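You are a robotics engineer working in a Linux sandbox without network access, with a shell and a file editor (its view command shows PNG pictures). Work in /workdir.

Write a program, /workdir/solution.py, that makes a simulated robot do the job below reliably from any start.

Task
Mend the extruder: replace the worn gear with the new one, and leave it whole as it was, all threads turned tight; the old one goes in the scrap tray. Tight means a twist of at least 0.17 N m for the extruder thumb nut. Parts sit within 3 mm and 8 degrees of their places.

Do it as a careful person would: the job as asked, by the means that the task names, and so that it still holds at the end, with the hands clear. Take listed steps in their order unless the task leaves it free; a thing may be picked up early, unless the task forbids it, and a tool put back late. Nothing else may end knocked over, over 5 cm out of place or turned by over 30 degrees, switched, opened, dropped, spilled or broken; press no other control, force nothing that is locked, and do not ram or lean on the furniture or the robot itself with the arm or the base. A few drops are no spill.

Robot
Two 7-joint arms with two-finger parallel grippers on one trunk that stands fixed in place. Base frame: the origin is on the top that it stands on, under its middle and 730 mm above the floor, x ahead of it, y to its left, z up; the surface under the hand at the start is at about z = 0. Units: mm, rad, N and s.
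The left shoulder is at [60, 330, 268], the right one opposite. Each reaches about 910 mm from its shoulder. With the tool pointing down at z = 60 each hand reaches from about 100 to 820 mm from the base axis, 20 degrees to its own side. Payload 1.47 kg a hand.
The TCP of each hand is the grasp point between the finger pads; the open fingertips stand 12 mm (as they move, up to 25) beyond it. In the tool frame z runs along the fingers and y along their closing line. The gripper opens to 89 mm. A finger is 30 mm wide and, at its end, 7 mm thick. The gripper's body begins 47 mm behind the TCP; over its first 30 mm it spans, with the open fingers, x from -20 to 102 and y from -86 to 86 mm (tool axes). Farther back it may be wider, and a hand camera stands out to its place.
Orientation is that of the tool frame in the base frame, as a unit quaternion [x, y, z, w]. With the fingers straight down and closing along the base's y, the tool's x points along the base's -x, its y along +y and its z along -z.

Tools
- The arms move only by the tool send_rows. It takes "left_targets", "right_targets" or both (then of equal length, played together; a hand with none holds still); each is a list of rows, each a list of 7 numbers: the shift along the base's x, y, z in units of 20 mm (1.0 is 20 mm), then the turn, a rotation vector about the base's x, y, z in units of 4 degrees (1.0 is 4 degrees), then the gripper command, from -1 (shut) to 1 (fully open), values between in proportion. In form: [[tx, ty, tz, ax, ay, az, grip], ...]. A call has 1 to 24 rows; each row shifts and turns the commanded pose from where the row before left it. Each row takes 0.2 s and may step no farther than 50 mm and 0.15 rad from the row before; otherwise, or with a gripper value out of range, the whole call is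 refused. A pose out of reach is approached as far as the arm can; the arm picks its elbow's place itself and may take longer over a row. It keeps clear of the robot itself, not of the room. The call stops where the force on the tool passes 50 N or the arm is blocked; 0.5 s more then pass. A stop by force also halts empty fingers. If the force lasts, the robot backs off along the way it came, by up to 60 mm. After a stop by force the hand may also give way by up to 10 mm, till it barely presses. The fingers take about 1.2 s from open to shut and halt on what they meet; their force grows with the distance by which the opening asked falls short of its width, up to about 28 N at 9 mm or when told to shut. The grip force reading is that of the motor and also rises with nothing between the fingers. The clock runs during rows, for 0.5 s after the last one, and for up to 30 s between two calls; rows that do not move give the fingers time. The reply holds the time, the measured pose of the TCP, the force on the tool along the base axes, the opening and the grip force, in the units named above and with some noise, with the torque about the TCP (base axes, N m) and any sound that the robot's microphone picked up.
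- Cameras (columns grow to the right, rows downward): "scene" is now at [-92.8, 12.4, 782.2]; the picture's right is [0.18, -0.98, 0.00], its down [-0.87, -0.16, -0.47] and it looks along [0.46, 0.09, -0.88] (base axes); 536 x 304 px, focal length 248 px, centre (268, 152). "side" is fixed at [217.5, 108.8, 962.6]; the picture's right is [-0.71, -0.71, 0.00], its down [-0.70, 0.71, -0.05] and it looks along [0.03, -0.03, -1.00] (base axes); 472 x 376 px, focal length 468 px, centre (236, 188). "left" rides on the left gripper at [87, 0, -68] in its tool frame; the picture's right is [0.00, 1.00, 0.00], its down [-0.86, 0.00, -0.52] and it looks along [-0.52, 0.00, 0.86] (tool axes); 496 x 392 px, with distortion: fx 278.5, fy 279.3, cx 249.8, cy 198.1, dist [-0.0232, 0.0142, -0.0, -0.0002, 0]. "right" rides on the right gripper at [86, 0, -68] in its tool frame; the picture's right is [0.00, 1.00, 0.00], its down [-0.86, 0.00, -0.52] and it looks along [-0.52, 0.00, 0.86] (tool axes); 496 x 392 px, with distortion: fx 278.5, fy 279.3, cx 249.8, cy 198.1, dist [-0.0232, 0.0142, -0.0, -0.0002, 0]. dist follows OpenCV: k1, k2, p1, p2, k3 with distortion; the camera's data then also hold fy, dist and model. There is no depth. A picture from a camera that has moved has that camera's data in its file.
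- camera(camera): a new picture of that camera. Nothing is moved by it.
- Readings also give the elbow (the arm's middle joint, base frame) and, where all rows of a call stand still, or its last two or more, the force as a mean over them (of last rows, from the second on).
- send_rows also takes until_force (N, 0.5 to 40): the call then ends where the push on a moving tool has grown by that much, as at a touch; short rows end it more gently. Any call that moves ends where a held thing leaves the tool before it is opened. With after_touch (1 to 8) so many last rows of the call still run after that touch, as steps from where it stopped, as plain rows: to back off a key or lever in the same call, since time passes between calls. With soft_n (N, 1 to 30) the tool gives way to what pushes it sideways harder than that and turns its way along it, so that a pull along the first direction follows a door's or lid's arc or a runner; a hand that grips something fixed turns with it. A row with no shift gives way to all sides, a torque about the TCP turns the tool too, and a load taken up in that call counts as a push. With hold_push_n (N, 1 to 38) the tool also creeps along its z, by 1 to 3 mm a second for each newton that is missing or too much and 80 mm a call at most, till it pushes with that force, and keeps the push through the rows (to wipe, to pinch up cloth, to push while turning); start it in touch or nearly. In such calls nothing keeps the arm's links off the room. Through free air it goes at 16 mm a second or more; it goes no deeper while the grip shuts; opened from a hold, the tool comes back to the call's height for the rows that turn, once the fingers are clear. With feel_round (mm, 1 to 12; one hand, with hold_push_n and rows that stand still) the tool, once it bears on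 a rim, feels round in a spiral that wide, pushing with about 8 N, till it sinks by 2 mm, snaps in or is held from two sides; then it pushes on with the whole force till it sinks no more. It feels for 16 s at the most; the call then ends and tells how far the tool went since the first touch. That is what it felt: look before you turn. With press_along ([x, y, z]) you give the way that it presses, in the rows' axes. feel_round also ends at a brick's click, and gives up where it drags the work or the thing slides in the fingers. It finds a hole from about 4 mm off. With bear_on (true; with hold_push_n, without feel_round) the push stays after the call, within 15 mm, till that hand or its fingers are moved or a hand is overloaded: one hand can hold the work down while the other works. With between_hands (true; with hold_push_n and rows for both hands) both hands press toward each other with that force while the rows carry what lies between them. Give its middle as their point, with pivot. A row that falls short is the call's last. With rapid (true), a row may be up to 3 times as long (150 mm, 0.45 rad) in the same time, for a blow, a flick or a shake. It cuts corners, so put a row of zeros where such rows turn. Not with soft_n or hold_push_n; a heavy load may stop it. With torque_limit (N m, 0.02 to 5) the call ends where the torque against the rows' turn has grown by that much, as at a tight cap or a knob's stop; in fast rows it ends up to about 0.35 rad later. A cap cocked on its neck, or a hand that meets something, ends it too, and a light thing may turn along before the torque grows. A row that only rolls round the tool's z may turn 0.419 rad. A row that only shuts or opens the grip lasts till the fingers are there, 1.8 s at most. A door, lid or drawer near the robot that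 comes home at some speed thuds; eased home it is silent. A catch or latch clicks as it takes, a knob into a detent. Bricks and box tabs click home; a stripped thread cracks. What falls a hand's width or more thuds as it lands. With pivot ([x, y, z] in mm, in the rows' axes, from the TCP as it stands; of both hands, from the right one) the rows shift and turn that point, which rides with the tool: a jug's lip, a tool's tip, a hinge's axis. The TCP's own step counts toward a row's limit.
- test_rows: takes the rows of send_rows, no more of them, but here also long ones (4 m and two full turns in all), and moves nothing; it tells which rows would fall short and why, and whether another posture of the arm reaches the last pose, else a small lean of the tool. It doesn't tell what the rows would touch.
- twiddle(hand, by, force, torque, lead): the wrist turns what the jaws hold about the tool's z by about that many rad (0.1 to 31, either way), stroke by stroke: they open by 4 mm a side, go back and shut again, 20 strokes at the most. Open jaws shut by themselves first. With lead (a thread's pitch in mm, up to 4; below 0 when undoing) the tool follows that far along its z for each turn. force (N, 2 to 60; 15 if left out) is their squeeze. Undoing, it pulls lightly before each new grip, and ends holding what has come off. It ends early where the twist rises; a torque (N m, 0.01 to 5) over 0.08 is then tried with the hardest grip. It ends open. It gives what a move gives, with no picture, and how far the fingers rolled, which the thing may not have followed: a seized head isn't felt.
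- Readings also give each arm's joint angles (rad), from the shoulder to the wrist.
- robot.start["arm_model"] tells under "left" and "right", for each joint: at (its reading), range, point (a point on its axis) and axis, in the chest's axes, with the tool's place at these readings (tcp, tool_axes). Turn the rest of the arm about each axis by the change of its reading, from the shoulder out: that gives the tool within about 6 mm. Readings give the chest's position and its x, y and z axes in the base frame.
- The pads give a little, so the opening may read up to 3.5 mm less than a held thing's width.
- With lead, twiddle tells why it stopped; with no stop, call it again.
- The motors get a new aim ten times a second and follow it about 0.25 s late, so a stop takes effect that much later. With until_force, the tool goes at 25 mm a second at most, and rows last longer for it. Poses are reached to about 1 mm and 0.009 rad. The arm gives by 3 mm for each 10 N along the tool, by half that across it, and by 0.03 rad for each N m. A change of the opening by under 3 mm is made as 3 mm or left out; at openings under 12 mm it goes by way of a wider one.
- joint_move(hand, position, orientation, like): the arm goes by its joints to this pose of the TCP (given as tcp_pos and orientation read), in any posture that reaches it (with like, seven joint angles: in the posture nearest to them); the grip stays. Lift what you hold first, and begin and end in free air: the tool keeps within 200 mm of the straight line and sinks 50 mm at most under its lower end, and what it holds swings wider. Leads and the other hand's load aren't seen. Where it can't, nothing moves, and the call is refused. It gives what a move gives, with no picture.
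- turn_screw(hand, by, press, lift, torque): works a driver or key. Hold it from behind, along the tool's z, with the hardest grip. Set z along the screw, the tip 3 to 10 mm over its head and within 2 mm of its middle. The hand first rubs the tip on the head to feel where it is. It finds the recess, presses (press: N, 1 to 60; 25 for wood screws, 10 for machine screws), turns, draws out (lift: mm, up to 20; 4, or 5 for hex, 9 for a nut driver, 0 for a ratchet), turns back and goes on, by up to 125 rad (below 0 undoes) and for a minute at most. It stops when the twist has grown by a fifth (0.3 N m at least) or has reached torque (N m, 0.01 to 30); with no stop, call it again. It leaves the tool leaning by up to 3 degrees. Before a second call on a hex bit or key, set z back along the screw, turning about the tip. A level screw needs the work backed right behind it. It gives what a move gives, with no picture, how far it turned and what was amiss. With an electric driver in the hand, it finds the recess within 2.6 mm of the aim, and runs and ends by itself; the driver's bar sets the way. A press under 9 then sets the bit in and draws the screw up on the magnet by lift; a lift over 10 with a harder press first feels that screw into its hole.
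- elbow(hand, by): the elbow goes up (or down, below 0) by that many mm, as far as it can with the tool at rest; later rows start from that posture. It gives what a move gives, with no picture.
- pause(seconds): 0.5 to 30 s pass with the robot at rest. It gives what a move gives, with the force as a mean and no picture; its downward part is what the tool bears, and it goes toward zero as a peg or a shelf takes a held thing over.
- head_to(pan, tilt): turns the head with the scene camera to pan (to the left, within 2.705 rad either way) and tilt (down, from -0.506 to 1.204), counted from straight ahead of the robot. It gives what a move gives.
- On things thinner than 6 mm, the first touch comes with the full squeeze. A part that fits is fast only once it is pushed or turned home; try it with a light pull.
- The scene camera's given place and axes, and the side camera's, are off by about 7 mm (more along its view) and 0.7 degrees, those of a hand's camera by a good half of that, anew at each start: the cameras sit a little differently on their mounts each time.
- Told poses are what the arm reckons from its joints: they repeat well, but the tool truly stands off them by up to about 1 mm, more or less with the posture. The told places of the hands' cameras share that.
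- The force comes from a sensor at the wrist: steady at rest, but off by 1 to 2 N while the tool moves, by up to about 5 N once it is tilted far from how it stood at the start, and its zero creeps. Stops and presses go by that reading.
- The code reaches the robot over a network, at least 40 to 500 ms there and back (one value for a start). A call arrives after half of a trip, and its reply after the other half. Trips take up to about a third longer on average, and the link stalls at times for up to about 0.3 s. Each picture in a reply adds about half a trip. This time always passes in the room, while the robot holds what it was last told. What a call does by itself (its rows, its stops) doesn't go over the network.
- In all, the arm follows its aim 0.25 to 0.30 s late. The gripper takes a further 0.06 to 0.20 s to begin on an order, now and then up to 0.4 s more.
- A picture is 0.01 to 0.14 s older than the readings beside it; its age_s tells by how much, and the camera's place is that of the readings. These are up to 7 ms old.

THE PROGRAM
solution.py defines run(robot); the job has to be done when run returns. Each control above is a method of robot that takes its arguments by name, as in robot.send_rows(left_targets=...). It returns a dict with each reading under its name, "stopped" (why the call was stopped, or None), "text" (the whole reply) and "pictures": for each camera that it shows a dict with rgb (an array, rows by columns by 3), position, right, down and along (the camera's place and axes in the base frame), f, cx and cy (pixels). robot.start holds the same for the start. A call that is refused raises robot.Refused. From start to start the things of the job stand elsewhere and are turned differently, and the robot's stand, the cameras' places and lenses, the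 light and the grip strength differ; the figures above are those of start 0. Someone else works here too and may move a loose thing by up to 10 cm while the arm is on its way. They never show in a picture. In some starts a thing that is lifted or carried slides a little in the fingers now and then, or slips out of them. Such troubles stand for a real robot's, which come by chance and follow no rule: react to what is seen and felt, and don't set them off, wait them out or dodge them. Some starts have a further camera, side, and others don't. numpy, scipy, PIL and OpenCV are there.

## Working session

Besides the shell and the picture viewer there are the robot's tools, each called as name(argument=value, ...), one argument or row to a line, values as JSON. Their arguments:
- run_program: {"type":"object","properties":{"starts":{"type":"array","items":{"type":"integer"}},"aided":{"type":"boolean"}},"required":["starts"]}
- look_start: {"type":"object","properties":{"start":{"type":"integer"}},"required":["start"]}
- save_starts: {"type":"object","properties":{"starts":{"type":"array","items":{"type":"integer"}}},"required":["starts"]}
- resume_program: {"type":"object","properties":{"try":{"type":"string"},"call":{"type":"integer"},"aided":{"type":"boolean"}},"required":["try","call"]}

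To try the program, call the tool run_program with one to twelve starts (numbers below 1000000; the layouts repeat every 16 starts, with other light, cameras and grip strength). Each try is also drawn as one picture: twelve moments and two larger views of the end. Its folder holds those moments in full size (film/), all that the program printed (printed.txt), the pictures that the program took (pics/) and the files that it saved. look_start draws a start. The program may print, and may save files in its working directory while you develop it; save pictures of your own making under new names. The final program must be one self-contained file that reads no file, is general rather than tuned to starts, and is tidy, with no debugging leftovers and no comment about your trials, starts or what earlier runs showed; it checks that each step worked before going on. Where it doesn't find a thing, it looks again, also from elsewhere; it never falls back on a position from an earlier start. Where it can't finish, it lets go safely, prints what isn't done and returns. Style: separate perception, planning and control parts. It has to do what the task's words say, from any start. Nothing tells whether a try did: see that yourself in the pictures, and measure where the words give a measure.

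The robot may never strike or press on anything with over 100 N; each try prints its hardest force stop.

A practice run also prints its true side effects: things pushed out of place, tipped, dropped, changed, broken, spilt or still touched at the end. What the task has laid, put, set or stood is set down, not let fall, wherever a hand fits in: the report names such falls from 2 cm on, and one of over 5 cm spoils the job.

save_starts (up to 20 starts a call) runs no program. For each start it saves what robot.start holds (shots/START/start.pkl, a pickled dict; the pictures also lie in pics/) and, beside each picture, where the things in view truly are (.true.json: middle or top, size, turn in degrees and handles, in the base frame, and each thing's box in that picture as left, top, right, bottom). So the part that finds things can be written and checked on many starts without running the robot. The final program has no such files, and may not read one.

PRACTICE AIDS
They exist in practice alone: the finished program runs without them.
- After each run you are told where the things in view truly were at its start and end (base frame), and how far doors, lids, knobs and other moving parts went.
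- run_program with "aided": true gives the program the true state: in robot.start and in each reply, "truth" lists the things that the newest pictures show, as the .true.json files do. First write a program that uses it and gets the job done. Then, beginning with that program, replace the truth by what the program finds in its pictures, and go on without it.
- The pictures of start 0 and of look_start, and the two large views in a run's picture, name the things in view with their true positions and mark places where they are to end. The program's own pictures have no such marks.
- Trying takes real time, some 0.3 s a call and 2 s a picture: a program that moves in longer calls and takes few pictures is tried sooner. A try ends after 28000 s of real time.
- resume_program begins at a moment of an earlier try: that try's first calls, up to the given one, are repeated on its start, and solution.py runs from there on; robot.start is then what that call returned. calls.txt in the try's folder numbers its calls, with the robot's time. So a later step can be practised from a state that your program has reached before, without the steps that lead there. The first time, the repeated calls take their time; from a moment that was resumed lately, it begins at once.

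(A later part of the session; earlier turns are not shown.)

```bash
cd /workdir; cat src/h_fitter.py src/i_job.py; cat dev/wrap.py; cat dev/lg.sh
```

```text
# ======================================================================================
# Control: handling the parts
# ======================================================================================

TOUCH = 4.
LIGHT_PULL = 4.5
TIGHT, TIGHT_ENOUGH = 0.24, 0.185


class Fitter:
    """The right hand handles the parts; the left one waits aside, or holds the extruder down."""

    def __init__(self, robot):
        self.scene = Scene()
        self.hand, self.helper = Arm(robot, 'right'), Arm(robot, 'left')
        self.scout = Scout(robot, self.scene, self.hand)
        self.unloaded = self.span = 0.

    # ---- taking and leaving

    def approach(self, part, plan, watch, hover):
        """Comes to hover over the best pose of a plan, planning afresh after each look; returns that pose."""
        hand, scene = self.hand, self.scene
        room = 12. if part.state == LOOSE else 4.
        goal = hand.travel(scene, with_risk(scene, plan(scene, part), hand.opening, scene.solids(without=[part]), room))
        for height, stride in ((hover + 5., 20.), (hover, 2.5)):
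            watch(part)
            planned, goal = goal, min((pose for _, pose in plan(scene, part)), key=goal.differs)
            if goal.differs(planned) > 20.:
                raise Setback(f'the {part.name} needs another grasp than was planned')
            hand.go(hand.true_to(goal.raised(height)), stride=stride)
        return goal

    def lower(self, goal, beyond=0., force=TOUCH, stride=2.5):
        """Lowers the hand until it touches or is that far beyond the goal; returns how far over the goal it is."""
        self.hand.move(self.hand.true_to(goal.raised(-beyond)), stride=stride, until_force=force)
        return self.hand.tool.place[2] - goal.place[2]

    def grips(self, part):
        """Whether the part is between the fingers; if it isn't, it counts as lost."""
        there = self.hand.opening > self.span - 5. and 'left the tool' not in self.hand.stopped
        if not there:
            part.state, part.pose = LOST, self.scene.pose_of(part, self.hand.tool)
        return there

    def check_grip(self, part):
        if not self.grips(part):
            raise Setback(f'the {part.name} is not between the fingers')

    def shut_on(self, part):
        self.unloaded = self.hand.force[2]
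        self.hand.grip(0.)
        self.check_grip(part)
        if self.hand.opening > self.span + 5.:
            raise Setback(f'the fingers met something wider than the {part.name}')

    def grasp(self, part):
        """Shuts the fingers on a part where it sits or lies, and returns its pose in the tool's frame."""
        self.hand.grip(open_width(part))
        hover = part.shape.height / 2 - part.tips + (14. if part.state == LOOSE else 8.)
        goal = self.approach(part, grasp_poses, self.scout.watch, hover)
        self.lower(goal.raised(4.))
        if self.lower(goal) > 3.:
            raise Setback(f'the fingers met something beside the {part.name}')
        in_hand = self.hand.tool.inverse() @ self.scene.pose_of(part)
        self.span = part.shape.height if abs(in_hand.axes[1, 2]) > 0.8 else part.shape.width
        self.shut_on(part)
        return Pose(in_hand.place * [1., 0., 1.], in_hand.axes)

    def lift(self, part, in_hand):
        part.state, part.pose, part.outline = HELD, in_hand, None
        self.scene.fit_held(part, self.scout.look())
        self.hand.go(overhead(self.hand.aim), stride=12.)
        self.check_grip(part)

    def take(self, part):
        """Gets a part into the hand, from wherever it is."""
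        if part.state == LOST:
            self.scout.find_part(part)
        if part.state != HELD:
            in_hand = self.grasp(part)
            if part.state == SEATED:
                (self.unscrew if part.shape is NUT else self.draw_off)(part)
            self.lift(part, in_hand)

    def set_down(self, part, goal):
        """Lowers the held part towards the goal until it rests, and lets go."""
        hand = self.hand
        height = self.lower(goal, 12., 3.)
        self.check_grip(part)
        if not -11. < height < 14.:
            raise Setback(f'the {part.name} did not come to rest where it should')
        pose = hand.tool @ part.pose
        if pose.tilt < 35.:
            pose = upright(pose.place, pose.yaw).at_height(lowest(part, goal @ part.pose) + part.shape.height / 2)
        hand.grip(open_width(part))
        part.state, part.pose = LOOSE, pose
        hand.go(hand.aim.raised(35.), stride=10.)

    def park(self, part):
        """Sets the held part down on a free spot, upright if possible, and looks how it lies."""
        hand, scene = self.hand, self.scene
        spots = free_spots(scene, part, (hand.shoulder, self.helper.shoulder))
        goal = hand.travel(scene, set_down_poses(scene, part, spots, True))
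        hand.go(goal.raised(22.), stride=30.)
        self.set_down(part, goal)
        if not scene.track_loose(part, self.scout.look()):
            part.state = LOST
            self.scout.find_part(part)

    def withdraw(self):
        """Raises the hand, having let go of anything but a part that it is known to carry."""
        hand = self.hand
        if not any(part.state == HELD and self.grips(part) for part in self.scene.parts) and hand.asked == 0.:
            hand.grip(hand.opening + 12.)
        hand.move(overhead(hand.aim), stride=12.)

    # ---- the left hand

    def rest_helper(self):
        helper = self.helper
        if helper.tool.place[2] < CARRY:
            helper.move(helper.aim.raised(8.), backed_off(helper.aim), stride=10.)
        rest = hand_pose(helper.shoulder + [240., 270., ABOVE_ALL + 10.], -90.)
        helper.travel(self.scene, [(0., rest), (10., rest.spun(-45.))])

    def hold_down(self):
        """The left hand comes in from the side and bears on the extruder's base."""
        helper, scene = self.helper, self.scene
        helper.grip(0.)
        working_hand = mounted(hand_pieces(round(self.hand.opening)), self.hand.tool)
        goal = helper.travel(scene, holding_poses(scene, helper.shoulder, working_hand), backed_off)
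        helper.go(goal.raised(8.), stride=5., until_force=8.)
        helper.move(helper.true_to(goal.raised(-8.)), stride=2., until_force=TOUCH)
        if abs(helper.tool.place[2] - goal.place[2]) > 5.:
            raise Setback("the left hand did not meet the extruder's base")
        helper.bear_down(20.)

    # ---- undoing and fastening

    def draw_off(self, part):
        """Pulls a part loose; unless it comes easily, the left hand holds the extruder down."""
        if not self.hand.pull(LIGHT_PULL, self.unloaded):
            try:
                self.hold_down()
                if not self.hand.pull(40., self.unloaded):
                    raise Setback(f'the {part.name} does not come off')
            finally:
                self.rest_helper()
        self.check_grip(part)

    def roll_limits(self):
        limits = self.hand.roll_limits()
        if limits[1] - limits[0] < 60.:
            raise Setback('the hand has no room to turn the nut')
        return limits

    def turn_nut(self, nut, angle, limits, rate=23.6, **guard):
        """Turns a nut along its thread, gripping it anew at the wrist's limit; false if the guard stops it."""
        hand, way = self.hand, np.sign(angle)
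        fresh, end = limits if way > 0 else limits[::-1]
        while way * angle > 0.1:
            if way * (end - hand.wound) < min(way * angle, 15.):
                hand.grip(nut.shape.width + 9.)
                hand.roll(fresh - hand.wound)
                self.shut_on(nut)
            stroke = way * min(way * angle, way * (end - hand.wound))
            climb = np.diff(np.clip([nut.rise, nut.rise + stroke / 360. * PITCH], 0., THREAD))[0]
            turned, through = hand.roll(stroke, rate, climb, **guard)
            self.check_grip(nut)
            angle, nut.rise = angle - stroke, nut.rise + turned / 360. * PITCH
            if not through and 'torque' not in hand.stopped:
                raise Setback(f'the hand could not turn the {nut.name}')
            if not through:
                return False
        return True

    def unscrew(self, nut):
        limits = self.roll_limits()
        self.turn_nut(nut, 30., limits, rate=5.)
        self.turn_nut(nut, max(THREAD - nut.rise, 0.) / PITCH * 360. + 120., limits)
        for _ in range(8):
            nut.rise = THREAD
            if self.hand.pull(LIGHT_PULL, self.unloaded):
                return
            self.turn_nut(nut, 240., limits)
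        raise Setback(f'the {nut.name} does not come off its stud')

    def tighten(self, nut, limits):
        """Turns on degree by degree; true if the twist shows that the nut is tight."""
        most = 0.
        for count in range(36):
            self.turn_nut(nut, -1., limits)
            most = max(most, self.hand.torque[2])
            if most >= TIGHT or (count >= 7 and most < 0.07):
                break
        return most >= TIGHT_ENOUGH

    def screw_on(self, nut):
        """Runs the nut down its thread, slowly where it is due to seat, and tightens it."""
        limits = self.roll_limits()
        self.hand.go(self.hand.aim.raised(-1.2))
        for _ in range(10):
            left = nut.rise / PITCH * 360.
            angle, rate = (left - 50., 23.6) if left > 80. else (120., 3.) if left > -40. else (240., 8.)
            if not self.turn_nut(nut, -angle, limits, rate, torque_limit=0.12) and self.tighten(nut, limits):
                return
        raise Setback(f'the {nut.name} does not get tight')

    def snapped(self):
        return 'snap' in self.hand.sounds or not self.hand.pull(3.5, self.unloaded)

    def press(self, touch, force):
        """Pushes down from a touch with up to that force, and eases off again."""
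        self.lower(touch, 0.7 * force, force, 1.5)
        self.hand.go(self.hand.aim.at_height(self.hand.tool.place[2]), stride=5.)

    def snap_on(self, spinner):
        """Pushes the spinner home in the grip, or else harder with the fingertips on top of it."""
        hand, resting = self.hand, self.hand.aim
        self.press(resting, 30.)
        if self.snapped():
            return
        self.lower(resting, 3.)
        self.withdraw()
        hand.grip(0.)
        top = resting.raised(spinner.shape.height / 2 - spinner.tips)
        hand.go(top.raised(6.), stride=12.)
        self.press(top, 40.)
        self.withdraw()
        self.grasp(spinner)
        if not self.snapped():
            self.lower(hand.aim, 8.)
            raise Setback('the spinner does not snap on')

    # ---- fitting

    def watch_hold(self, part):
        """Looks at the extruder and at the part in the hand, which is taken anew if it has slid."""
        view = self.scout.watch_extruder()
        self.check_grip(part)
        if self.scene.has_slid(part, view):
            self.park(part)
            raise Setback(f'the {part.name} slid in the fingers')

    def offer(self, part):
        """Brings the held part down over its shaft or stud until it rests, feeling for the bore if it catches."""
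        hand = self.hand
        entry = SHAFT_TOP + part.shape.height / 2 - part.seat.place[2]
        goal = self.approach(part, seating_poses, self.watch_hold, entry + 4.).raised(part.rest)
        height = self.lower(goal, 3.5)
        self.check_grip(part)
        if height > 2.5:
            hand.send([hand.aim] * 3, hold_push_n=8., feel_round=4.)
            height = self.lower(hand.aim.at_height(goal.place[2]), 3.5)
            self.check_grip(part)
        if abs(height) > 2.5:
            raise Setback(f'the {part.name} does not go down on its seat')
        part.state, part.rise = SEATED, part.rest

    def take_squarely(self, part):
        """Takes a loose part, setting it down and taking it anew until it sits right in the fingers."""
        for _ in range(5):
            self.take(part)
            if part.outline is not None and held_squarely(part):
                return
            self.park(part)
        raise Setback(f'the {part.name} cannot be got upright into the hand')

    # ---- the steps of the job; each goes on from wherever an earlier try of it has left things

    def prepare(self):
        for arm in (self.helper, self.hand):
            arm.go(overhead(arm.aim, ABOVE_ALL))
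        self.rest_helper()
        self.scout.survey()

    def remove(self, part):
        self.take(part)
        self.park(part)

    def scrapped(self, part):
        """Looks whether a part that is out of the hand lies in the tray; if it doesn't, it counts as lost."""
        if part.state in (SEATED, HELD):
            return False
        part.state = LOST
        return self.scout.seen_in_tray(part)

    def scrap(self, part):
        if self.scrapped(part):
            return
        self.take(part)
        self.scout.visit_tray()
        self.set_down(part, self.approach(part, scrapping_poses, lambda _: self.scout.watch_tray(), 28.))
        if not self.scrapped(part):
            raise Setback(f'the {part.name} is not in the tray')

    def install(self, part):
        self.hand.sounds = ''
        if part.state == LOST:
            self.scout.find_part(part)
        if part.state == SEATED:
            self.grasp(part)
        else:
            self.take_squarely(part)
            self.offer(part)
        if part.shape is NUT:
            self.screw_on(part)
        elif part.shape is SPINNER:
            self.snap_on(part)
        else:
            self.lower(self.hand.aim, 5., 6., 1.5)
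        part.rise = 0.
        self.withdraw()
        if not self.scout.seen_seated(part):
            part.state, part.pose = LOST, self.scene.pose_of(part)
            raise Setback(f'the {part.name} is not to be seen on its seat')
        if part.rise > 3.:
            self.take(part)
            raise Setback(f'the {part.name} stood too high')
        part.rise = 0.

    def stand_clear(self):
        """Sets down what the hand still holds, and raises the hand."""
        self.withdraw()
        for part in self.scene.parts:
            if part.state == HELD:
                self.park(part)
        self.hand.go(overhead(self.hand.aim, 260.))
# ======================================================================================
# The job
# ======================================================================================

TRIES = 7


def persist(fitter, step):
    """Tries a step until it works, choosing differently after each setback; false if it never does."""
    for arm in (fitter.hand, fitter.helper):
        arm.shunned, arm.chosen = [], None
    for _ in range(TRIES):
        try:
            step()
            return True
        except (Setback, ValueError, fitter.hand.robot.Refused) as setback:
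            print(f'Setback: {setback}.')
            fitter.hand.shun()
            fitter.helper.shun()
            fitter.withdraw()
    return False


def run(robot):
    fitter = Fitter(robot)
    scene = fitter.scene
    to_do = [('find the extruder, the tray and the new gear', fitter.prepare),
             *[(f'take off the {part.name}', partial(fitter.remove, part))
               for part in (scene.spinner, *scene.nuts, scene.cover)],
             ('put the worn gear in the scrap tray', partial(fitter.scrap, scene.worn)),
             *[(f'fit the {part.name}', partial(fitter.install, part))
               for part in (scene.new, scene.cover, *scene.nuts, scene.spinner)],
             ('see that the worn gear is still in the tray', partial(fitter.scrap, scene.worn))]
    while to_do and persist(fitter, to_do[0][1]):
        print(f'Done: {to_do.pop(0)[0]}.')
    persist(fitter, fitter.stand_clear)
    print('Not done: ' + '; '.join(name for name, _ in to_do) + '.' if to_do else 'The extruder is mended.')
# ---- dev only ----
import builtins as _b, pickle as _pk, traceback as _tb, time as _time
np.set_printoptions(suppress=True, precision=1, linewidth=220)
_f = open('log.txt', 'w'); _S = []; _G = dict(t=0., n=0, truth=None, depth=0, call=0)
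def _log(*a):
    _b.print('%4d %6.1f' % (_G['call'], _G['t']), *[' '.join(str(x).split()) for x in a], file=_f); _f.flush()
def print(*a): _log('##', *a); _b.print('%.0f' % _G['t'], *a) if not str(a[0]).startswith('Done') else None
def _P(p): return 'None' if p is None else '%s y%.1f t%.1f' % (p.place, p.yaw, p.tilt)
def _true(name, near):
    name = name.replace(' 1', '').replace(' 2', '')
    T = [t for t in _G['truth'] or [] if name in t['name']]
    if not T: return ''
    t = min(T, key=lambda t: apart(t['centre'], near))
    return 'TRUE %s y%.0f t%s' % (np.array(t['centre']), t['yaw'], t['tilt'])
class _Robot:
    def __init__(s, r): s.r = r; s.start = r.start; s.Refused = r.Refused
    def __getattr__(s, name):
        def call(**kw):
            _G['call'] += 1
            try: o = getattr(s.r, name)(**kw)
            except s.Refused as e: _log('REFUSED', name, e); raise
            _G['t'] = o.get('time', _G['t'])
            if o.get('truth') is not None: _G['truth'] = o['truth']
            skip = ('time', 'left_', 'right_', 'chest', 'head pan', 'left joints', 'right joints', 'truth')
            extra = ' | '.join(l for l in o['text'].split('\n') if not l.startswith(skip))
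            extra = extra.replace("the commanded pose now lies on the row's line, as far along as the tool got", '').replace('the force on the tool changed by as much as was asked', 'touch').replace(' (right hand)', '')[:300]
            if name == 'send_rows':
                h = 'left' if 'left_targets' in kw else 'right'; R = np.array(kw[h + '_targets'])
                tool = Pose(o[h + '_tcp_pos'], Rotation.from_quat(o[h + '_orientation']).as_matrix())
                _log('  >', h[0], len(R), R[:, :3].sum(0) * 20, 'r%.0f' % (R[:, 5].sum() * 4), {k[:5]: v for k, v in kw.items() if 'targets' not in k} or '', '=', tool.place, 'y%.0f l%.1f' % (hand_yaw(tool), 180 - tool.tilt),
                     'q%.0f' % np.degrees(o[h + '_joint angles'][-1]), 'F', np.array(o[h + '_wrist_force']), 'T%.2f' % o[h + '_ft_torque'][2], 'w%.1f' % o[h + '_width'], extra)
            elif name == 'test_rows':
                if 'short' in extra: _log('  ?', extra[:170])
            elif name == 'camera':
                pic = dict(o['pictures'][kw['camera']]); pic['rgb'] = cv2.imencode('.png', pic['rgb'])[1]
                _S.append(dict(call=_G['call'], pic=pic, truth=o.get('truth'), cam=kw['camera']))
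            return o
        return call
def _hook(cls, name, after=None, before=None):
    old = getattr(cls, name)
    def new(self, *a, **k):
        if before: before(self, *a, **k)
        r = old(self, *a, **k)
        if after: after(self, r, *a, **k)
        return r
    setattr(cls, name, new)
def _state(sc):
    D = lambda p: None if p is None else (p.place, p.axes)
    return dict(extruder=D(sc.extruder), tray=D(sc.tray), correction=D(sc.correction), parts=[(p.state, p.rise, D(p.pose), D(p.outline)) for p in sc.parts])
def _looked(s, v):
    _S[-1].update(tool=(v.tool.place, v.tool.axes), width=s.hand.opening, state=_state(s.scene)); _log('  look', len(_S) - 1)
_hook(Scout, 'look', _looked)
_oldfit = fit
def fit(*a, **k):
    r = _oldfit(*a, **k); _G['fit'] = r; return r
_F = lambda r: '%.2f/%d' % (r.support, r.count)
def _ext(s, r, *a): _log('  ext', r, _F(_G['fit']) if 'fit' in _G else '', _P(s.extruder), _true('motor', (0, 0)))
for _n in ('track_extruder', 'find_extruder'): _hook(Scene, _n, _ext)
_hook(Scene, 'calibrate', lambda s, r, *a: (_ext(s, r), _log('  CAL', s.correction.place, Rotation.from_matrix(s.correction.axes).as_rotvec(degrees=True))))
_hook(Scene, 'lies_in_tray', lambda s, r, p, v: _log('  in tray', r, _P(p.pose), _true(p.name, s.tray.place)))
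_hook(Scene, 'track_tray', lambda s, r, *a: _log('  tray', r, _F(_G['fit']), _P(s.tray), _true('scrap tray', (0, 0))))
_hook(Scene, 'fit_part', lambda s, r, *a, **k: _G.update(part=r))
_hook(Scene, 'track_loose', lambda s, r, p, v: _log('  loose', p.name, r, _F(_G['part']), _P(p.pose), _true(p.name, p.pose.place)))
_hook(Scene, 'identify', lambda s, r, p, v, near: _log('  identify', p.name, near, r, _P(p.pose), _true(p.name, near)))
_hook(Scene, 'fit_level', lambda s, r, p, v, g: p.state == HELD and _log('  level', p.name, _F(r), _P(FLIP @ v.tool.inverse() @ r.pose)))
_hook(Scene, 'held_outline', lambda s, r, p, v, g: _log('  outline', p.name, _F(_G['part']), _P(r and FLIP @ r), 'change', r and _P(g.inverse() @ r), _true(p.name, v.tool.place)))
_hook(Scene, 'rise_of', lambda s, r, p, v: _log('  rise', p.name, r and round(r, 1), _F(_G['part']), _true(p.name, s.extruder.outer(p.seat.place))))
_hook(Scene, 'sightings', lambda s, r, p, *a: _log('  sightings', p.name, [q.place[:2].astype(int).tolist() for q in r]))
for _n in ('grasp', 'set_down', 'offer', 'unscrew', 'screw_on', 'snap_on', 'draw_off', 'tighten'):
    _hook(Fitter, _n, before=lambda s, p, *a, _n=_n: _log('*', _n, p.name, p.state, 'rise %.2f' % p.rise, _true(p.name, s.hand.tool.place)))
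_hook(Fitter, 'hold_down', before=lambda s: _log('* hold_down'))
_hook(Fitter, 'lower', lambda s, r, *a: _log('  height %.1f' % r, 'off', (s.hand.tool.place - a[0].place)[:2]))
_hook(Arm, 'roll_limits', lambda s, r: _log('  limits', np.array(r)))
_hook(Arm, 'travel', lambda s, r, sc, opts, *a: _log('  travel', s.side[0], r.place, 'y%.0f l%.0f' % (hand_yaw(r), 180 - r.tilt), 'cost %.0f' % [c for c, p in opts if p is r][0], 'of', len(opts)))
_hook(Fitter, '__init__', lambda s, r, *a: _G.update(fitter=s))
_run = run
def run(robot):
    t0 = _time.process_time()
    try: _run(_Robot(robot))
    except BaseException: _log(_tb.format_exc()[-1500:]); _b.print(_tb.format_exc()[-900:])
    finally:
        g = _G['fitter'].scene.ground
        _pk.dump(dict(shots=_S, ground=[np.packbits(m) for m in (g.seen, g.bare, g.wood)]), open('views.pkl', 'wb'))
        _b.print('cpu %.0f calls %d pics %d' % (_time.process_time() - t0, _G['call'], len(_S)))
#!/bin/bash
# usage: lg.sh run from_call to_call [grep -v pattern]
awk -v a=$2 -v b=$3 '$1>=a && $1<=b && $3!="?" && $3!="look"' /workdir/runs/$1/log.txt | grep -v "${4:-look [0-9]}" | sed -e 's/; the commanded pose[^|]*//; s/stops so far: [0-9]*, the hardest at [0-9]* N//; s/ r-\?0 / /; s/stopped in row/stop/; s/\. / /g; s/\.\]/]/g; s/\[ /[/g; s/  */ /g; s/thumb //' | cut -c1-${W:-150}
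```

```bash
cd /workdir; ls runs | tail -14; for r in $(ls runs | grep '^012'); do echo $r; grep '##' runs/$r/log.txt | grep -v Done | cut -c1-140; done
```

```text
010_start6
011_start2
012_start17
012_start19
012_start20
012_start21
012_start23
012_start24
012_start25
012_start26
012_start27
012_start29
012_start30
012_start31
012_start17
 467  772.3 ## The extruder is mended.
012_start19
 370  516.3 ## Setback: the thumb nut 2 was not where it had been.
 550  750.6 ## Setback: the spinner cannot be got upright into the hand.
 605  820.3 ## The extruder is mended.
012_start20
 501  734.0 ## The extruder is mended.
012_start21
 262  366.5 ## Setback: the right hand was stopped on its way (stopped in row 15 (right hand): the arm was blocked; the commanded pose is no
 264  369.0 ## Setback: the right hand was stopped on its way (stopped in row 7 (right hand): the arm was blocked (hand on something outside
 266  371.3 ## Setback: the right hand was stopped on its way (stopped in row 7 (right hand): the arm was blocked (hand on something outside
 268  373.8 ## Setback: the right hand was stopped on its way (stopped in row 7 (right hand): the arm was blocked; the commanded pose is now
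 271  377.0 ## Setback: the right hand was stopped on its way (stopped in row 7 (right hand): the arm was blocked (hand on something outside
 273  379.3 ## Setback: the right hand was stopped on its way (stopped in row 7 (right hand): the arm was blocked; the commanded pose is now
 275  381.6 ## Setback: the right hand was stopped on its way (stopped in row 7 (right hand): the arm was blocked; the commanded pose is now
 277  383.9 ## Setback: the right hand was stopped on its way (stopped in row 7 (right hand): the arm was blocked; the commanded pose is now
 280  387.0 ## Setback: the right hand was stopped on its way (stopped in row 7 (right hand): the arm was blocked (hand on something outside
 282  389.3 ## Setback: the right hand was stopped on its way (stopped in row 7 (right hand): the arm was blocked; the commanded pose is now
 285  392.4 ## Setback: the right hand was stopped on its way (stopped in row 7 (right hand): the arm was blocked; the commanded pose is now
 287  394.6 ## Setback: the right hand was stopped on its way (stopped in row 7 (right hand): the arm was blocked (hand on something outside
 289  396.9 ## Setback: the right hand was stopped on its way (stopped in row 7 (right hand): the arm was blocked; the commanded pose is now
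 291  399.2 ## Setback: the right hand was stopped on its way (stopped in row 7 (right hand): the arm was blocked; the commanded pose is now
 292  400.2 ## Not done: fit the new gear; fit the cover; fit the thumb nut 1; fit the thumb nut 2; fit the spinner; see that the worn gear 
012_start23
 252  327.4 ## Setback: the new gear was not where it had been.
 299  377.7 ## Setback: the new gear was not where it had been.
 331  415.9 ## Setback: the new gear does not go down on its seat.
 335  417.1 ## Setback: the right hand finds no clear way to its goal.
 338  417.1 ## Setback: the right hand finds no clear way to its goal.
 341  417.1 ## Setback: the right hand finds no clear way to its goal.
 344  417.1 ## Setback: the right hand finds no clear way to its goal.
 352  428.9 ## Not done: fit the new gear; fit the cover; fit the thumb nut 1; fit the thumb nut 2; fit the spinner; see that the worn gear 
012_start24
 453  679.2 ## The extruder is mended.
012_start25
 275  389.7 ## Setback: the new gear does not go down on its seat.
 284  419.7 ## Setback: the new gear does not go down on its seat.
 296  435.4 ## Setback: the new gear slid in the fingers.
 534  789.0 ## The extruder is mended.
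012_start26
 257  377.5 ## Setback: the new gear was not where it had been.
 479  725.1 ## The extruder is mended.
012_start27
 468  637.0 ## The extruder is mended.
012_start29
  70   83.7 ## Setback: the spinner does not come off.
 483  701.5 ## The extruder is mended.
012_start30
 370  616.9 ## Setback: the thumb nut 2 was not where it had been.
 507  837.4 ## The extruder is mended.
012_start31
  38   21.7 ## Setback: the right hand was stopped on its way (stopped in row 5 (right hand): the force on the tool passed its limit at 50 N
  85   41.8 ## Setback: the right hand was stopped on its way (stopped in row 1 (right hand): the force on the tool passed its limit at 68 N
  90   46.3 ## Setback: the right hand was stopped on its way (stopped in row 2 (right hand): the force on the tool passed its limit at 81 N
  95   51.5 ## Setback: the right hand was stopped on its way (stopped in row 1 (right hand): the force on the tool passed its limit at 62 N
  99   55.5 ## Setback: the right hand was stopped on its way (stopped in row 2 (right hand): the force on the tool passed its limit at 74 N
 105   61.8 ## Setback: the right hand was stopped on its way (stopped in row 1 (right hand): the force on the tool passed its limit at 53 N
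 109   65.2 ## Setback: the right hand was stopped on its way (stopped in row 2 (right hand): the force on the tool passed its limit at 72 N
 109   65.2 ## Not done: find the extruder, the tray and the new gear; take off the spinner; take off the thumb nut 1; take off the thumb nu
```

```bash
cd /workdir; W=210 dev/lg.sh 012_start21 236 268; ls runs/012_start21 runs/012_start21/film
```

```text
 236 342.3 > r 17 [-0.1 0.4 -40 ] {'until': 3.0} = [395.1 -115 49.2] y-120 l0.2 q-27 F [-0.2 -0.2 0.2] T0.00 w18.0 stop 13: touch;
 236 342.3 height 2.0 off [0.6 0.1]
 237 343.4 > r 1 [0 0 0] = [395.1 -115 49.1] y-120 l0.2 q-27 F [-0.1 0 -0.2] T0.01 w29.9 
 238 344.8 > r 4 [0 0 35] = [394.6 -115 83.9] y-120 l0.2 q-27 F [-0.4 0 -0.1] T0.00 w29.9 
 240 346.4 > r 3 [1.4 1.1 85.8] = [395.8 -114.4 170.7] y-120 l0.4 q-28 F [-0.6 0.1 -0.2] T0.00 w29.9 
 240 346.4 travel r [395.7 -113.4 170 ] y-120 l0 cost 0 of 36
 241 346.4 tray True 0.80/176 [395.8 -114.7 16.6] y141.8 t0.0 TRUE [396 -113 20] y-38 t0
 242 346.4 tray True 0.79/176 [395.9 -114.6 17 ] y141.7 t0.0 TRUE [396 -113 20] y-38 t0
 242 346.4 in tray True [394.7 -115.7 20 ] y0.0 t0.0 TRUE [395 -114 23] y-120 t0
 242 346.4 ## Done: put the worn gear in the scrap tray.
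 242 346.4 * grasp new gear loose rise 0.00 TRUE [228 11 8] y-166 t90
 243 348.1 > r 1 [0 0 0] = [395.7 -114.4 170.1] y-120 l0.2 q-28 F [-0.4 0.1 -0.2] T0.00 w29.9 
 245 350.4 > r 7 [-170 132.1 -20 ] r44 = [226.4 18.6 150.4] y-75 l0.4 q-44 F [-0.5 0.1 -0.1] T0.01 w29.9 
 245 350.4 travel r [225.6 18.7 27.1] y-76 l0 cost 12 of 20
 246 350.4 loose new gear True 0.72/92 [228.5 10.1 6.8] y90.0 t90.0 TRUE [228 11 8] y-166 t90
 247 352.3 > r 5 [-0.3 0.2 -94.9] r1 = [225.8 18.2 54.6] y-74 l0.4 q-40 F [-0.7 0.2 -0.1] T0.00 w29.9 
 248 352.3 loose new gear True 0.91/90 [228.8 9.3 6.8] y90.0 t90.0 TRUE [228 11 8] y-166 t90
 249 353.8 > r 3 [0.6 -0.3 -5 ] = [226.5 18.4 50.4] y-74 l0.4 q-39 F [-0.5 0.2 -0.2] T0.00 w29.9 
 250 356.1 > r 8 [-0.1 -0.5 -19 ] {'until': 4.0} = [226.6 17.7 31.6] y-74 l0.4 q-37 F [-0.3 0.1 -0.1] T0.01 w29.9 
 250 356.1 height 0.5 off [0.2 -0.2]
 251 357.1 > r 2 [-0.2 0.2 -4 ] {'until': 4.0} = [226.2 17.7 26.9] y-74 l0.4 q-37 F [-0.4 0 -0.2] T0.00 w29.9 
 251 357.1 height -0.2 off [-0.2 -0.2]
 252 358.4 > r 1 [0 0 0] = [226.2 17.7 26.9] y-74 l0.4 q-37 F [-0.3 0.1 0 ] T0.00 w16.3 
 253 358.4 level new gear 0.98/52 [-9.5 -0.2 -20 ] y160.9 t90.4
 253 358.4 outline new gear 1.00/52 [-8 -0.1 -18.6] y9.5 t89.2 change [-1.4 0 1.4] y0.0 t1.2 TRUE [228 11 8] y-164 t90
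 254 361.6 > r 11 [0 0 122.9] = [226.4 17 149.9] y-74 l0.4 q-46 F [-0.4 0.2 -0.7] T-0.01 w16.3 
 262 366.5 > r 20 [251.7 -321.3 0 ] r14 = [477.2 -302.4 150.8] y-59 l14.2 q-131 F [-0.6 0.1 -0.7] T-0.02 w16.3 the right wrist leant on something, up to 59 N | stops so far: 1 | stop 15: the arm was blocked
 262 366.5 ## Setback: the right hand was stopped on its way (stop 15 (right hand): the arm was blocked
 264 369.0 > r 12 [0.2 -0.7 -0.8] r-1 = [475.6 -298.9 150.7] y-59 l14.9 q-131 F [-0.5 0.1 -0.7] T-0.02 w16.3 the right wrist leant on something, up to 30 N | stops so far: 2 | stop 7: the arm was blocked (hand 
 264 369.0 ## Setback: the right hand was stopped on its way (stop 7 (right hand): the arm was blocked (hand on something outside)
 266 371.3 > r 12 [1.8 -4.2 -0.7] r-1 = [475 -294 152.4] y-59 l15.9 q-132 F [-0.5 0 -0.7] T-0.02 w16.3 the right wrist leant on something, up to 45 N | hardest press of base, trunk or arm so far: 44 N | stops s
 266 371.3 ## Setback: the right hand was stopped on its way (stop 7 (right hand): the arm was blocked (hand on something outside)
 268 373.8 > r 12 [2.4 -9.1 -2.4] r-1 = [476.2 -301.4 149.3] y-60 l14.5 q-131 F [-0.9 -0.1 -0.7] T-0.04 w16.3 the right wrist leant on something, up to 29 N | hardest press of base, trunk or arm so far: 44 N | 
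 268 373.8 ## Setback: the right hand was stopped on its way (stop 7 (right hand): the arm was blocked
runs/012_start21:
calls.txt
film
film.png
log.txt
pics
printed.txt
solution.py
views.pkl

runs/012_start21/film:
00_0s.png
01_25s.png
02_43s.png
03_68s.png
04_92s.png
05_115s.png
06_142s.png
07_179s.png
08_223s.png
09_279s.png
10_328s.png
11_400s.png
```

```bash
cd /workdir; W=210 dev/lg.sh 012_start23 236 352
```

```text
 236 311.8 tray True 0.98/176 [381.6 -105.9 15.6] y115.8 t0.0 TRUE [384 -104 20] y116 t0
 237 313.4 > r 4 [-2.4 -1.6 -71.7] = [372 -111.1 77.9] y-150 l0.3 q5 F [-0.2 -0.4 -0.2] T-0.01 w17.9 
 238 313.4 tray True 0.70/145 [380.7 -105.6 18.1] y115.8 t0.0 TRUE [384 -104 20] y116 t0
 239 314.6 > r 2 [-0.9 0.8 -2.6] = [371.3 -109.7 75.7] y-150 l0.3 q5 F [-0.4 -0.6 0 ] T0.00 w17.9 
 239 314.6 * set_down worn gear held rise 0.00 TRUE [372 -110 49] y-149 t0
 240 317.7 > r 16 [-0.2 -0.6 -40 ] {'until': 3.0} = [371.6 -109.9 49.2] y-150 l0.3 q5 F [0 -0.4 0.3] T0.00 w17.9 stop 12: touch;
 240 317.7 height 1.5 off [0.5 0.4]
 241 318.9 > r 1 [0 0 0] = [371.6 -110 49.1] y-150 l0.3 q5 F [-0.4 -0.3 0.1] T0.00 w29.9 
 242 320.3 > r 4 [0 0 35] = [371.3 -110.2 84.7] y-150 l0.4 q5 F [-0.9 -0.3 0 ] T0.00 w29.9 
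 244 321.6 > r 3 [9.6 5.9 85.8] = [381.2 -105 169.7] y-150 l0.3 q4 F [-0.5 -0.3 0.1] T-0.01 w29.9 
 244 321.6 travel r [381.3 -105.2 170 ] y-150 l0 cost 0 of 36
 245 321.6 tray True 0.89/176 [381.7 -105.9 15.3] y115.6 t0.0 TRUE [384 -104 20] y116 t0
 246 321.6 tray True 0.90/176 [381.4 -106.1 15.2] y115.6 t0.0 TRUE [384 -104 20] y116 t0
 246 321.6 in tray True [370 -111 18.2] y0.0 t0.0 TRUE [372 -110 23] y-149 t0
 246 321.6 ## Done: put the worn gear in the scrap tray.
 246 321.6 * grasp new gear loose rise 0.00 TRUE [253 4 8] y-175 t90
 247 322.9 > r 1 [0 0 0] = [381.3 -105 169.6] y-150 l0.3 q4 F [-0.2 -0.1 0.2] T0.00 w29.9 
 249 325.6 > r 10 [-129.4 117.2 -20 ] r-114 = [250.9 12.7 150.8] y-264 l0.5 q140 F [-0.5 -0.4 0.2] T-0.01 w29.9 
 249 325.6 travel r [251.9 12 28.6] y-264 l0 cost 226 of 16
 250 325.6 loose new gear True 1.00/70 [252.8 4.3 8.3] y90.0 t90.0 TRUE [253 4 8] y-175 t90
 251 327.4 > r 5 [1.1 -0.5 -93.4] = [252.5 12.7 56.5] y-264 l0.6 q149 F [-1 -0.5 -0.5] T0.00 w29.9 
 252 327.4 loose new gear False 0.00/92 [252.8 4.3 8.3] y90.0 t90.0 TRUE [171 20 8] y-3 t90
 252 327.4 ## Setback: the new gear was not where it had been.
 253 329.7 > r 8 [0 0 93.4] = [252.2 12.3 150.9] y-264 l0.5 q140 F [-0.5 -0.5 0.1] T0.00 w29.9 
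 254 331.4 > r 1 [0 0 0] = [252.2 12.4 150.6] y-264 l0.5 q140 F [-0.5 -0.3 0.2] T0.00 w88.9 
 256 333.2 > r 5 [21.7 -45.3 110 ] r25 = [274.6 -32.7 260.8] y-239 l0.2 q107 F [-0.3 -0.7 0.4] T0.00 w88.9 
 256 333.2 travel r [274.8 -33.9 260 ] y-240 l0 cost 0 of 36
 257 333.2 sightings new gear [[158, 22]]
 259 334.8 > r 4 [-116.7 55.9 -110 ] = [157 22.5 149.6] y-240 l0.3 q125 F [-0.3 -0.7 -0.1] T0.00 w88.9 
 259 334.8 travel r [158 22 150] y-240 l0 cost 0 of 36
 262 337.4 > r 9 [0 0 0] r180 = [157.2 23 149.8] y-60 l0.3 q-48 F [-0.1 -0.2 -0.3] T-0.01 w88.9 
 262 337.4 travel r [158 22 150] y-60 l0 cost 0 of 36
 263 337.4 sightings new gear [[154, 24]]
 263 337.4 sightings new gear [[156, 22]]
 263 337.4 identify new gear [158 22 12] True [154.1 23.3 8.2] y90.0 t90.0 TRUE [154 23 8] y-3 t90
 263 337.4 * grasp new gear loose rise 0.00 TRUE [154 23 8] y-3 t90
 264 339.4 > r 1 [0 0 0] = [157.3 23 149.9] y-60 l0.3 q-48 F [-0.3 0 0 ] T-0.01 w29.6 
 266 340.7 > r 3 [-3.3 10.2 0 ] r-34 = [154.4 33.1 149.6] y-94 l0.1 q-14 F [-0.3 -0.2 -0.2] T0.00 w29.6 
 266 340.7 travel r [154.8 32.2 28.5] y-94 l0 cost 0 of 20
 267 340.7 loose new gear True 0.82/92 [154.1 23.1 8.2] y90.0 t90.0 TRUE [154 23 8] y-3 t90
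 268 342.5 > r 5 [0.4 -1 -93.6] = [154.3 32.2 56.6] y-94 l0.1 q-11 F [-0.5 -0.6 0.2] T-0.01 w29.6 
 269 342.5 loose new gear True 1.00/91 [153.9 22.6 8.2] y90.0 t90.0 TRUE [154 23 8] y-3 t90
 270 343.9 > r 3 [0.3 -0.6 -5 ] = [155.1 32 51.3] y-94 l0.3 q-10 F [-0.8 -0.7 0.3] T0.01 w29.6 
 271 346.1 > r 8 [-0.5 -0.4 -19 ] {'until': 4.0} = [154.6 31 32.9] y-94 l0.3 q-8 F [0 -0.4 0.3] T-0.01 w29.6 
 271 346.1 height 0.4 off [-0 -0.6]
 272 347.0 > r 2 [0 0.6 -4 ] {'until': 4.0} = [154.7 31.4 28.8] y-94 l0.3 q-8 F [-0.6 -0.8 -0.1] T0.00 w29.6 
 272 347.0 height 0.3 off [0.1 -0.2]
 273 348.4 > r 1 [0 0 0] = [154.8 31.4 28.6] y-94 l0.3 q-8 F [-0.6 -0.6 0.1] T0.00 w16.9 
 274 348.4 level new gear 0.98/55 [-9.2 0.1 -20.6] y-159.4 t90.2
 274 348.4 outline new gear 0.96/53 [-8.4 -0 -19.9] y-5.1 t88.5 change [-0.7 -0.1 0.8] y-0.0 t1.8 TRUE [154 23 8] y-5 t90
 275 351.4 > r 11 [0 0 121.6] = [154.2 31.7 150.4] y-94 l0.3 q-14 F [-0.7 -0.6 -0.7] T-0.01 w16.9 
 277 356.1 > r 12 [35.1 -56.5 0 ] r5 = [189 -25 150.7] y-90 l68.5 q27 F [2.6 -1.5 0.4] T0.34 w16.9 
 277 356.1 travel r [190.1 -25.7 28.9] y-90 l68 cost 37 of 142
 278 357.4 > r 4 [0 0 -99.1] = [188.9 -24.9 50.5] y-90 l68.4 q22 F [1.7 -1.6 -0.4] T0.23 w16.9 
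 278 357.4 * set_down new gear held rise 0.00 TRUE [189 -9 35] y-66 t22
 279 360.4 > r 14 [1.2 -0.8 -34 ] {'until': 3.0} = [189.9 -24.6 27.5] y-90 l68.4 q20 F [2.4 -1.9 1.2] T0.30 w16.9 stop 12: touch;
 279 360.4 height -1.4 off [-0.2 1.1]
 280 361.6 > r 1 [0 0 0] = [190 -25.8 27.5] y-90 l68.4 q20 F [2.3 -1.8 0.7] T0.31 w29.6 
 281 363.0 > r 4 [0 0 35] = [189.6 -25.5 62.9] y-90 l68.4 q21 F [2.1 -1.4 1.2] T0.29 w29.6 
 282 363.0 loose new gear False 0.37/76 [189.9 -8.8 10 ] y89.8 t0.0 TRUE [190 -14 10] y-67 t0
 283 364.7 > r 5 [0 0 87.4] = [190.2 -25.6 150 ] y-90 l68.3 q23 F [2.1 -1.7 0.5] T0.29 w29.6 
 284 366.3 > r 1 [0 0 0] = [190.4 -25.7 149.8] y-90 l68.4 q23 F [2.4 -1.7 0.6] T0.33 w88.9 
 286 368.9 > r 9 [-1 61.4 110 ] = [189.8 36.3 259.9] y-90 l0.5 q4 F [-0.7 -0.9 0.6] T0.01 w88.9 
 286 368.9 travel r [189.9 35.2 260 ] y-90 l0 cost 0 of 36
 287 368.9 sightings new gear [[190, -14], [372, -328], [396, -370], [370, -346]]
 289 370.4 > r 3 [0.1 -49.2 -110 ] = [188.9 -13.3 149.6] y-90 l0.2 q7 F [-0.6 -0.4 0.2] T0.00 w88.9 
 289 370.4 travel r [190 -14 150] y-90 l0 cost 0 of 36
 292 372.9 > r 8 [0 0 0] r150 = [190 -13.1 149.8] y61 l0.3 q-126 F [-0.6 -0.4 0.4] T-0.01 w88.9 
 292 372.9 travel r [190 -14 150] y60 l0 cost 12 of 36
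 293 372.9 sightings new gear [[190, -14]]
 293 372.9 sightings new gear [[190, -16]]
 293 372.9 identify new gear [190 -14 12] True [189.9 -14.4 9.9] y0.0 t0.0 TRUE [190 -14 10] y-67 t0
 293 372.9 * grasp new gear loose rise 0.00 TRUE [190 -14 10] y-67 t0
 294 375.0 > r 1 [0 0 0] = [189.9 -13.1 149.7] y60 l0.4 q-125 F [-0.7 -0.4 0.4] T0.00 w29.9 
 296 376.0 > r 1 [-0.1 -0.4 0 ] = [189.9 -13.1 149.7] y60 l0.4 q-125 F [-0.4 -0.3 0.6] T0.00 w29.9 
 296 376.0 travel r [189.9 -14.4 36.2] y60 l0 cost 0 of 120
 297 376.0 loose new gear True 1.00/81 [190 -14.2 9.9] y0.0 t0.0 TRUE [190 -14 10] y-67 t0
 298 377.7 > r 5 [0.1 -1.1 -85.7] = [189.5 -15.4 64.2] y60 l0.4 q-122 F [-0.4 -0.4 0.4] T0.00 w29.9 
 299 377.7 loose new gear False 0.62/86 [190 -14.2 9.9] y0.0 t0.0 TRUE [190 -14 10] y-67 t0
 299 377.7 ## Setback: the new gear was not where it had been.
 300 380.0 > r 8 [0 0 85.7] = [189.3 -14.7 150.1] y60 l0.3 q-125 F [-0.3 -0.6 0 ] T0.00 w29.9 
 301 381.6 > r 1 [0 0 0] = [189.4 -14.7 149.8] y60 l0.2 q-125 F [-0.5 -0.4 0 ] T0.00 w88.9 
 303 383.0 > r 3 [-22 -36.8 110 ] = [167.2 -51.3 259.5] y60 l0.3 q-125 F [-0.1 -0.6 -0.4] T-0.01 w88.9 
 303 383.0 travel r [168 -52.4 260 ] y60 l0 cost 0 of 36
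 304 383.0 sightings new gear [[192, -16]]
 306 384.5 > r 3 [24 36.3 -110 ] = [191.2 -15.8 149.7] y60 l0.5 q-126 F [-0.4 -0.5 0.5] T0.01 w88.9 
 306 384.5 travel r [192 -16 150] y60 l0 cost 0 of 36
 309 386.9 > r 8 [0 0 0] r-180 = [191.9 -15 150 ] y-120 l0.2 q33 F [-0.8 -0.1 0.3] T0.01 w88.9 
 309 386.9 travel r [192 -16 150] y-120 l0 cost 0 of 36
 310 386.9 sightings new gear [[190, -16]]
 310 386.9 sightings new gear [[190, -14]]
 310 386.9 identify new gear [192 -16 12] True [190.2 -14.1 9.9] y0.0 t0.0 TRUE [190 -14 10] y-67 t0
 310 386.9 * grasp new gear loose rise 0.00 TRUE [190 -14 10] y-67 t0
 311 388.8 > r 1 [0 0 0] = [191.7 -15 150 ] y-120 l0.2 q33 F [-0.8 -0.1 0 ] T0.00 w29.6 
 313 389.8 > r 1 [-1.7 1.9 0 ] = [190.1 -12.7 150 ] y-120 l0.2 q33 F [-0.6 -0.3 -0.2] T-0.01 w29.6 
 313 389.8 travel r [190.2 -14.1 36.2] y-120 l0 cost 0 of 120
 314 389.8 loose new gear True 1.00/82 [190.2 -14 9.9] y0.0 t0.0 TRUE [190 -14 10] y-67 t0
 315 391.5 > r 5 [0.1 -1.3 -85.8] = [190.4 -15.1 64.3] y-120 l0.1 q28 F [-0.4 -0.2 0.2] T0.01 w29.6 
 316 391.5 loose new gear True 1.00/86 [189.9 -14.4 9.9] y0.0 t0.0 TRUE [190 -14 10] y-67 t0
 317 392.9 > r 3 [-0.5 0.7 -5 ] = [189.1 -14 59.5] y-120 l0.2 q28 F [-0.5 -0.3 0.3] T0.00 w29.6 
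 318 395.1 > r 8 [0.8 -0.4 -19 ] {'until': 4.0} = [190.5 -13.8 40.7] y-120 l0.2 q23 F [-0.5 -0.3 0 ] T0.01 w29.6 
 318 395.1 height 0.5 off [0.6 0.6]
 319 396.0 > r 2 [-0.6 -0.6 -4 ] {'until': 4.0} = [189.6 -15.3 36.2] y-120 l0.2 q23 F [-0.3 -0.2 0 ] T0.00 w29.6 
 319 396.0 height 0.0 off [-0.3 -0.9]
 320 397.4 > r 1 [0 0 0] = [189.6 -15.4 36.2] y-120 l0.2 q23 F [-0.2 -0.7 0.3] T0.00 w17.7 
 321 397.4 level new gear 0.98/58 [0.8 -0.1 -26.3] y-60.3 t0.2
 321 397.4 outline new gear 0.93/57 [0.8 -0.1 -26.3] y-60.3 t2.0 change [0 0 0] y-0.0 t1.9 TRUE [190 -15 10] y-67 t0
 322 400.2 > r 10 [0 0 113.8] = [189.2 -15 150.9] y-120 l0.3 q32 F [-0.8 -0.5 -0.1] T0.00 w17.7 
 322 400.2 * offer new gear held rise 0.00 TRUE [190 -14 125] y-67 t0
 324 402.6 > r 6 [86.6 142.3 0 ] r28 = [276.8 127.1 150.4] y-91 l0.5 q15 F [-0.5 -0.4 -0.1] T-0.01 w17.7 
 324 402.6 travel r [276.6 126.6 94.3] y-92 l0 cost 80 of 2
 325 402.6 ext True 0.98/209 [277.2 127.5 -0 ] y-91.7 t0.0 TRUE [277 127 50] y-91 t0
 325 402.6 outline new gear 0.96/57 [0.6 -0.1 -26.6] y-60.3 t2.6 change [-0.1 -0.2 -0.3] y-0.0 t0.6 TRUE [277 128 124] y-38 t0
 326 403.5 > r 1 [0.3 -0.4 -5.7] = [276.6 127.2 144.1] y-91 l0.4 q14 F [-0.6 -0.4 -0.1] T0.00 w17.7 
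 327 403.5 ext True 0.98/204 [277 127.6 -0 ] y-91.6 t0.0 TRUE [277 127 50] y-91 t0
 327 403.5 outline new gear 0.93/57 [0.3 -0.1 -26.6] y-60.3 t3.4 change [-0.2 -0.5 -0.4] y-0.0 t1.4 TRUE [277 128 118] y-38 t0
 328 404.9 > r 3 [0.3 -0.4 -5 ] = [276.8 126 139 ] y-91 l0.5 q15 F [-1 -0.3 -0.4] T0.00 w17.7 
 329 406.1 > r 20 [0.1 0.8 -48.5] {'until': 4.0} = [278.9 126.6 135.2] y-91 l0.5 q17 F [0 -0.2 -0.5] T0.00 w17.7 right hand out of reach, approached as far as the arm can: row 3 (row 3: joint 1 at its end (1 is
 329 406.1 height 40.9 off [2 -0.2]
 330 414.5 > r 3 [0 0 0] {'hold_': 8.0, 'feel_': 4.0} = [276.7 126.4 127.4] y-92 l0.7 q17 F [0.7 0.1 -0.2] T0.00 w17.7 right hand out of reach, approached as far as the arm can: row 3 (row 3: joint 1 at its end
 331 415.9 > r 15 [0 0 -36.6] {'until': 4.0} = [277.5 126.5 120.2] y-92 l1.2 q17 F [-2.5 -1.3 0.3] T0.00 w17.7 right hand out of reach, approached as far as the arm can: row 4 (row 4: joint 1 at its end (1 is a
 331 415.9 height 25.9 off [0.8 0.1]
 331 415.9 ## Setback: the new gear does not go down on its seat.
 332 417.1 > r 3 [0 0 29.8] = [278.6 126.4 150.2] y-92 l1.1 q16 F [-0.5 0 -0.6] T-0.01 w17.7 
 332 417.1 * offer new gear held rise 0.00 TRUE [278 127 124] y-39 t1
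 335 417.1 ## Setback: the right hand finds no clear way to its goal.
 335 417.1 * offer new gear held rise 0.00 TRUE [278 127 124] y-39 t1
 338 417.1 ## Setback: the right hand finds no clear way to its goal.
 338 417.1 * offer new gear held rise 0.00 TRUE [278 127 124] y-39 t1
 341 417.1 ## Setback: the right hand finds no clear way to its goal.
 341 417.1 * offer new gear held rise 0.00 TRUE [278 127 124] y-39 t1
 344 417.1 ## Setback: the right hand finds no clear way to its goal.
 346 420.5 > r 9 [163.3 -126.6 0 ] r92 = [441.4 0 150 ] y-0 l0.2 q-95 F [-0.4 -0.6 0 ] T0.00 w17.7 
 346 420.5 travel r [440.8 -0.1 36.3] y0 l0 cost 29 of 72
 347 421.9 > r 4 [0 0 -91.7] = [441.6 -0.7 57.8] y-0 l0.3 q-93 F [-0.3 -0.1 -0.4] T0.00 w17.7 
 347 421.9 * set_down new gear held rise 0.00 TRUE [441 -1 31] y53 t1
 348 424.6 > r 14 [-0.8 0.6 -34 ] {'until': 3.0} = [441.5 0 36.5] y-0 l0.2 q-93 F [-0.3 -0.1 0.7] T0.00 w17.7 stop 11: touch;
 348 424.6 height 0.2 off [0.7 0.1]
 349 425.8 > r 1 [0 0 0] = [441.5 0 36.5] y-0 l0.2 q-93 F [-0.6 -0.3 0 ] T-0.01 w29.6 
 350 427.2 > r 4 [0 0 35] = [441.2 -0.2 72.2] y-0 l0.3 q-94 F [-0.2 -0.2 -0.2] T0.00 w29.6 
 351 427.2 loose new gear True 1.00/86 [440.7 0.2 10 ] y119.4 t0.0 TRUE [441 0 10] y53 t0
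 352 428.9 > r 5 [0 0 188.5] = [441.2 0.3 260.4] y-0 l0.2 q-98 F [-0.4 -0.4 -0.2] T-0.01 w29.6 
 352 428.9 ## Not done: fit the new gear; fit the cover; fit the nut 1; fit the thumb nut 2; fit the spinner; see that the worn gear is still in the tray.
```

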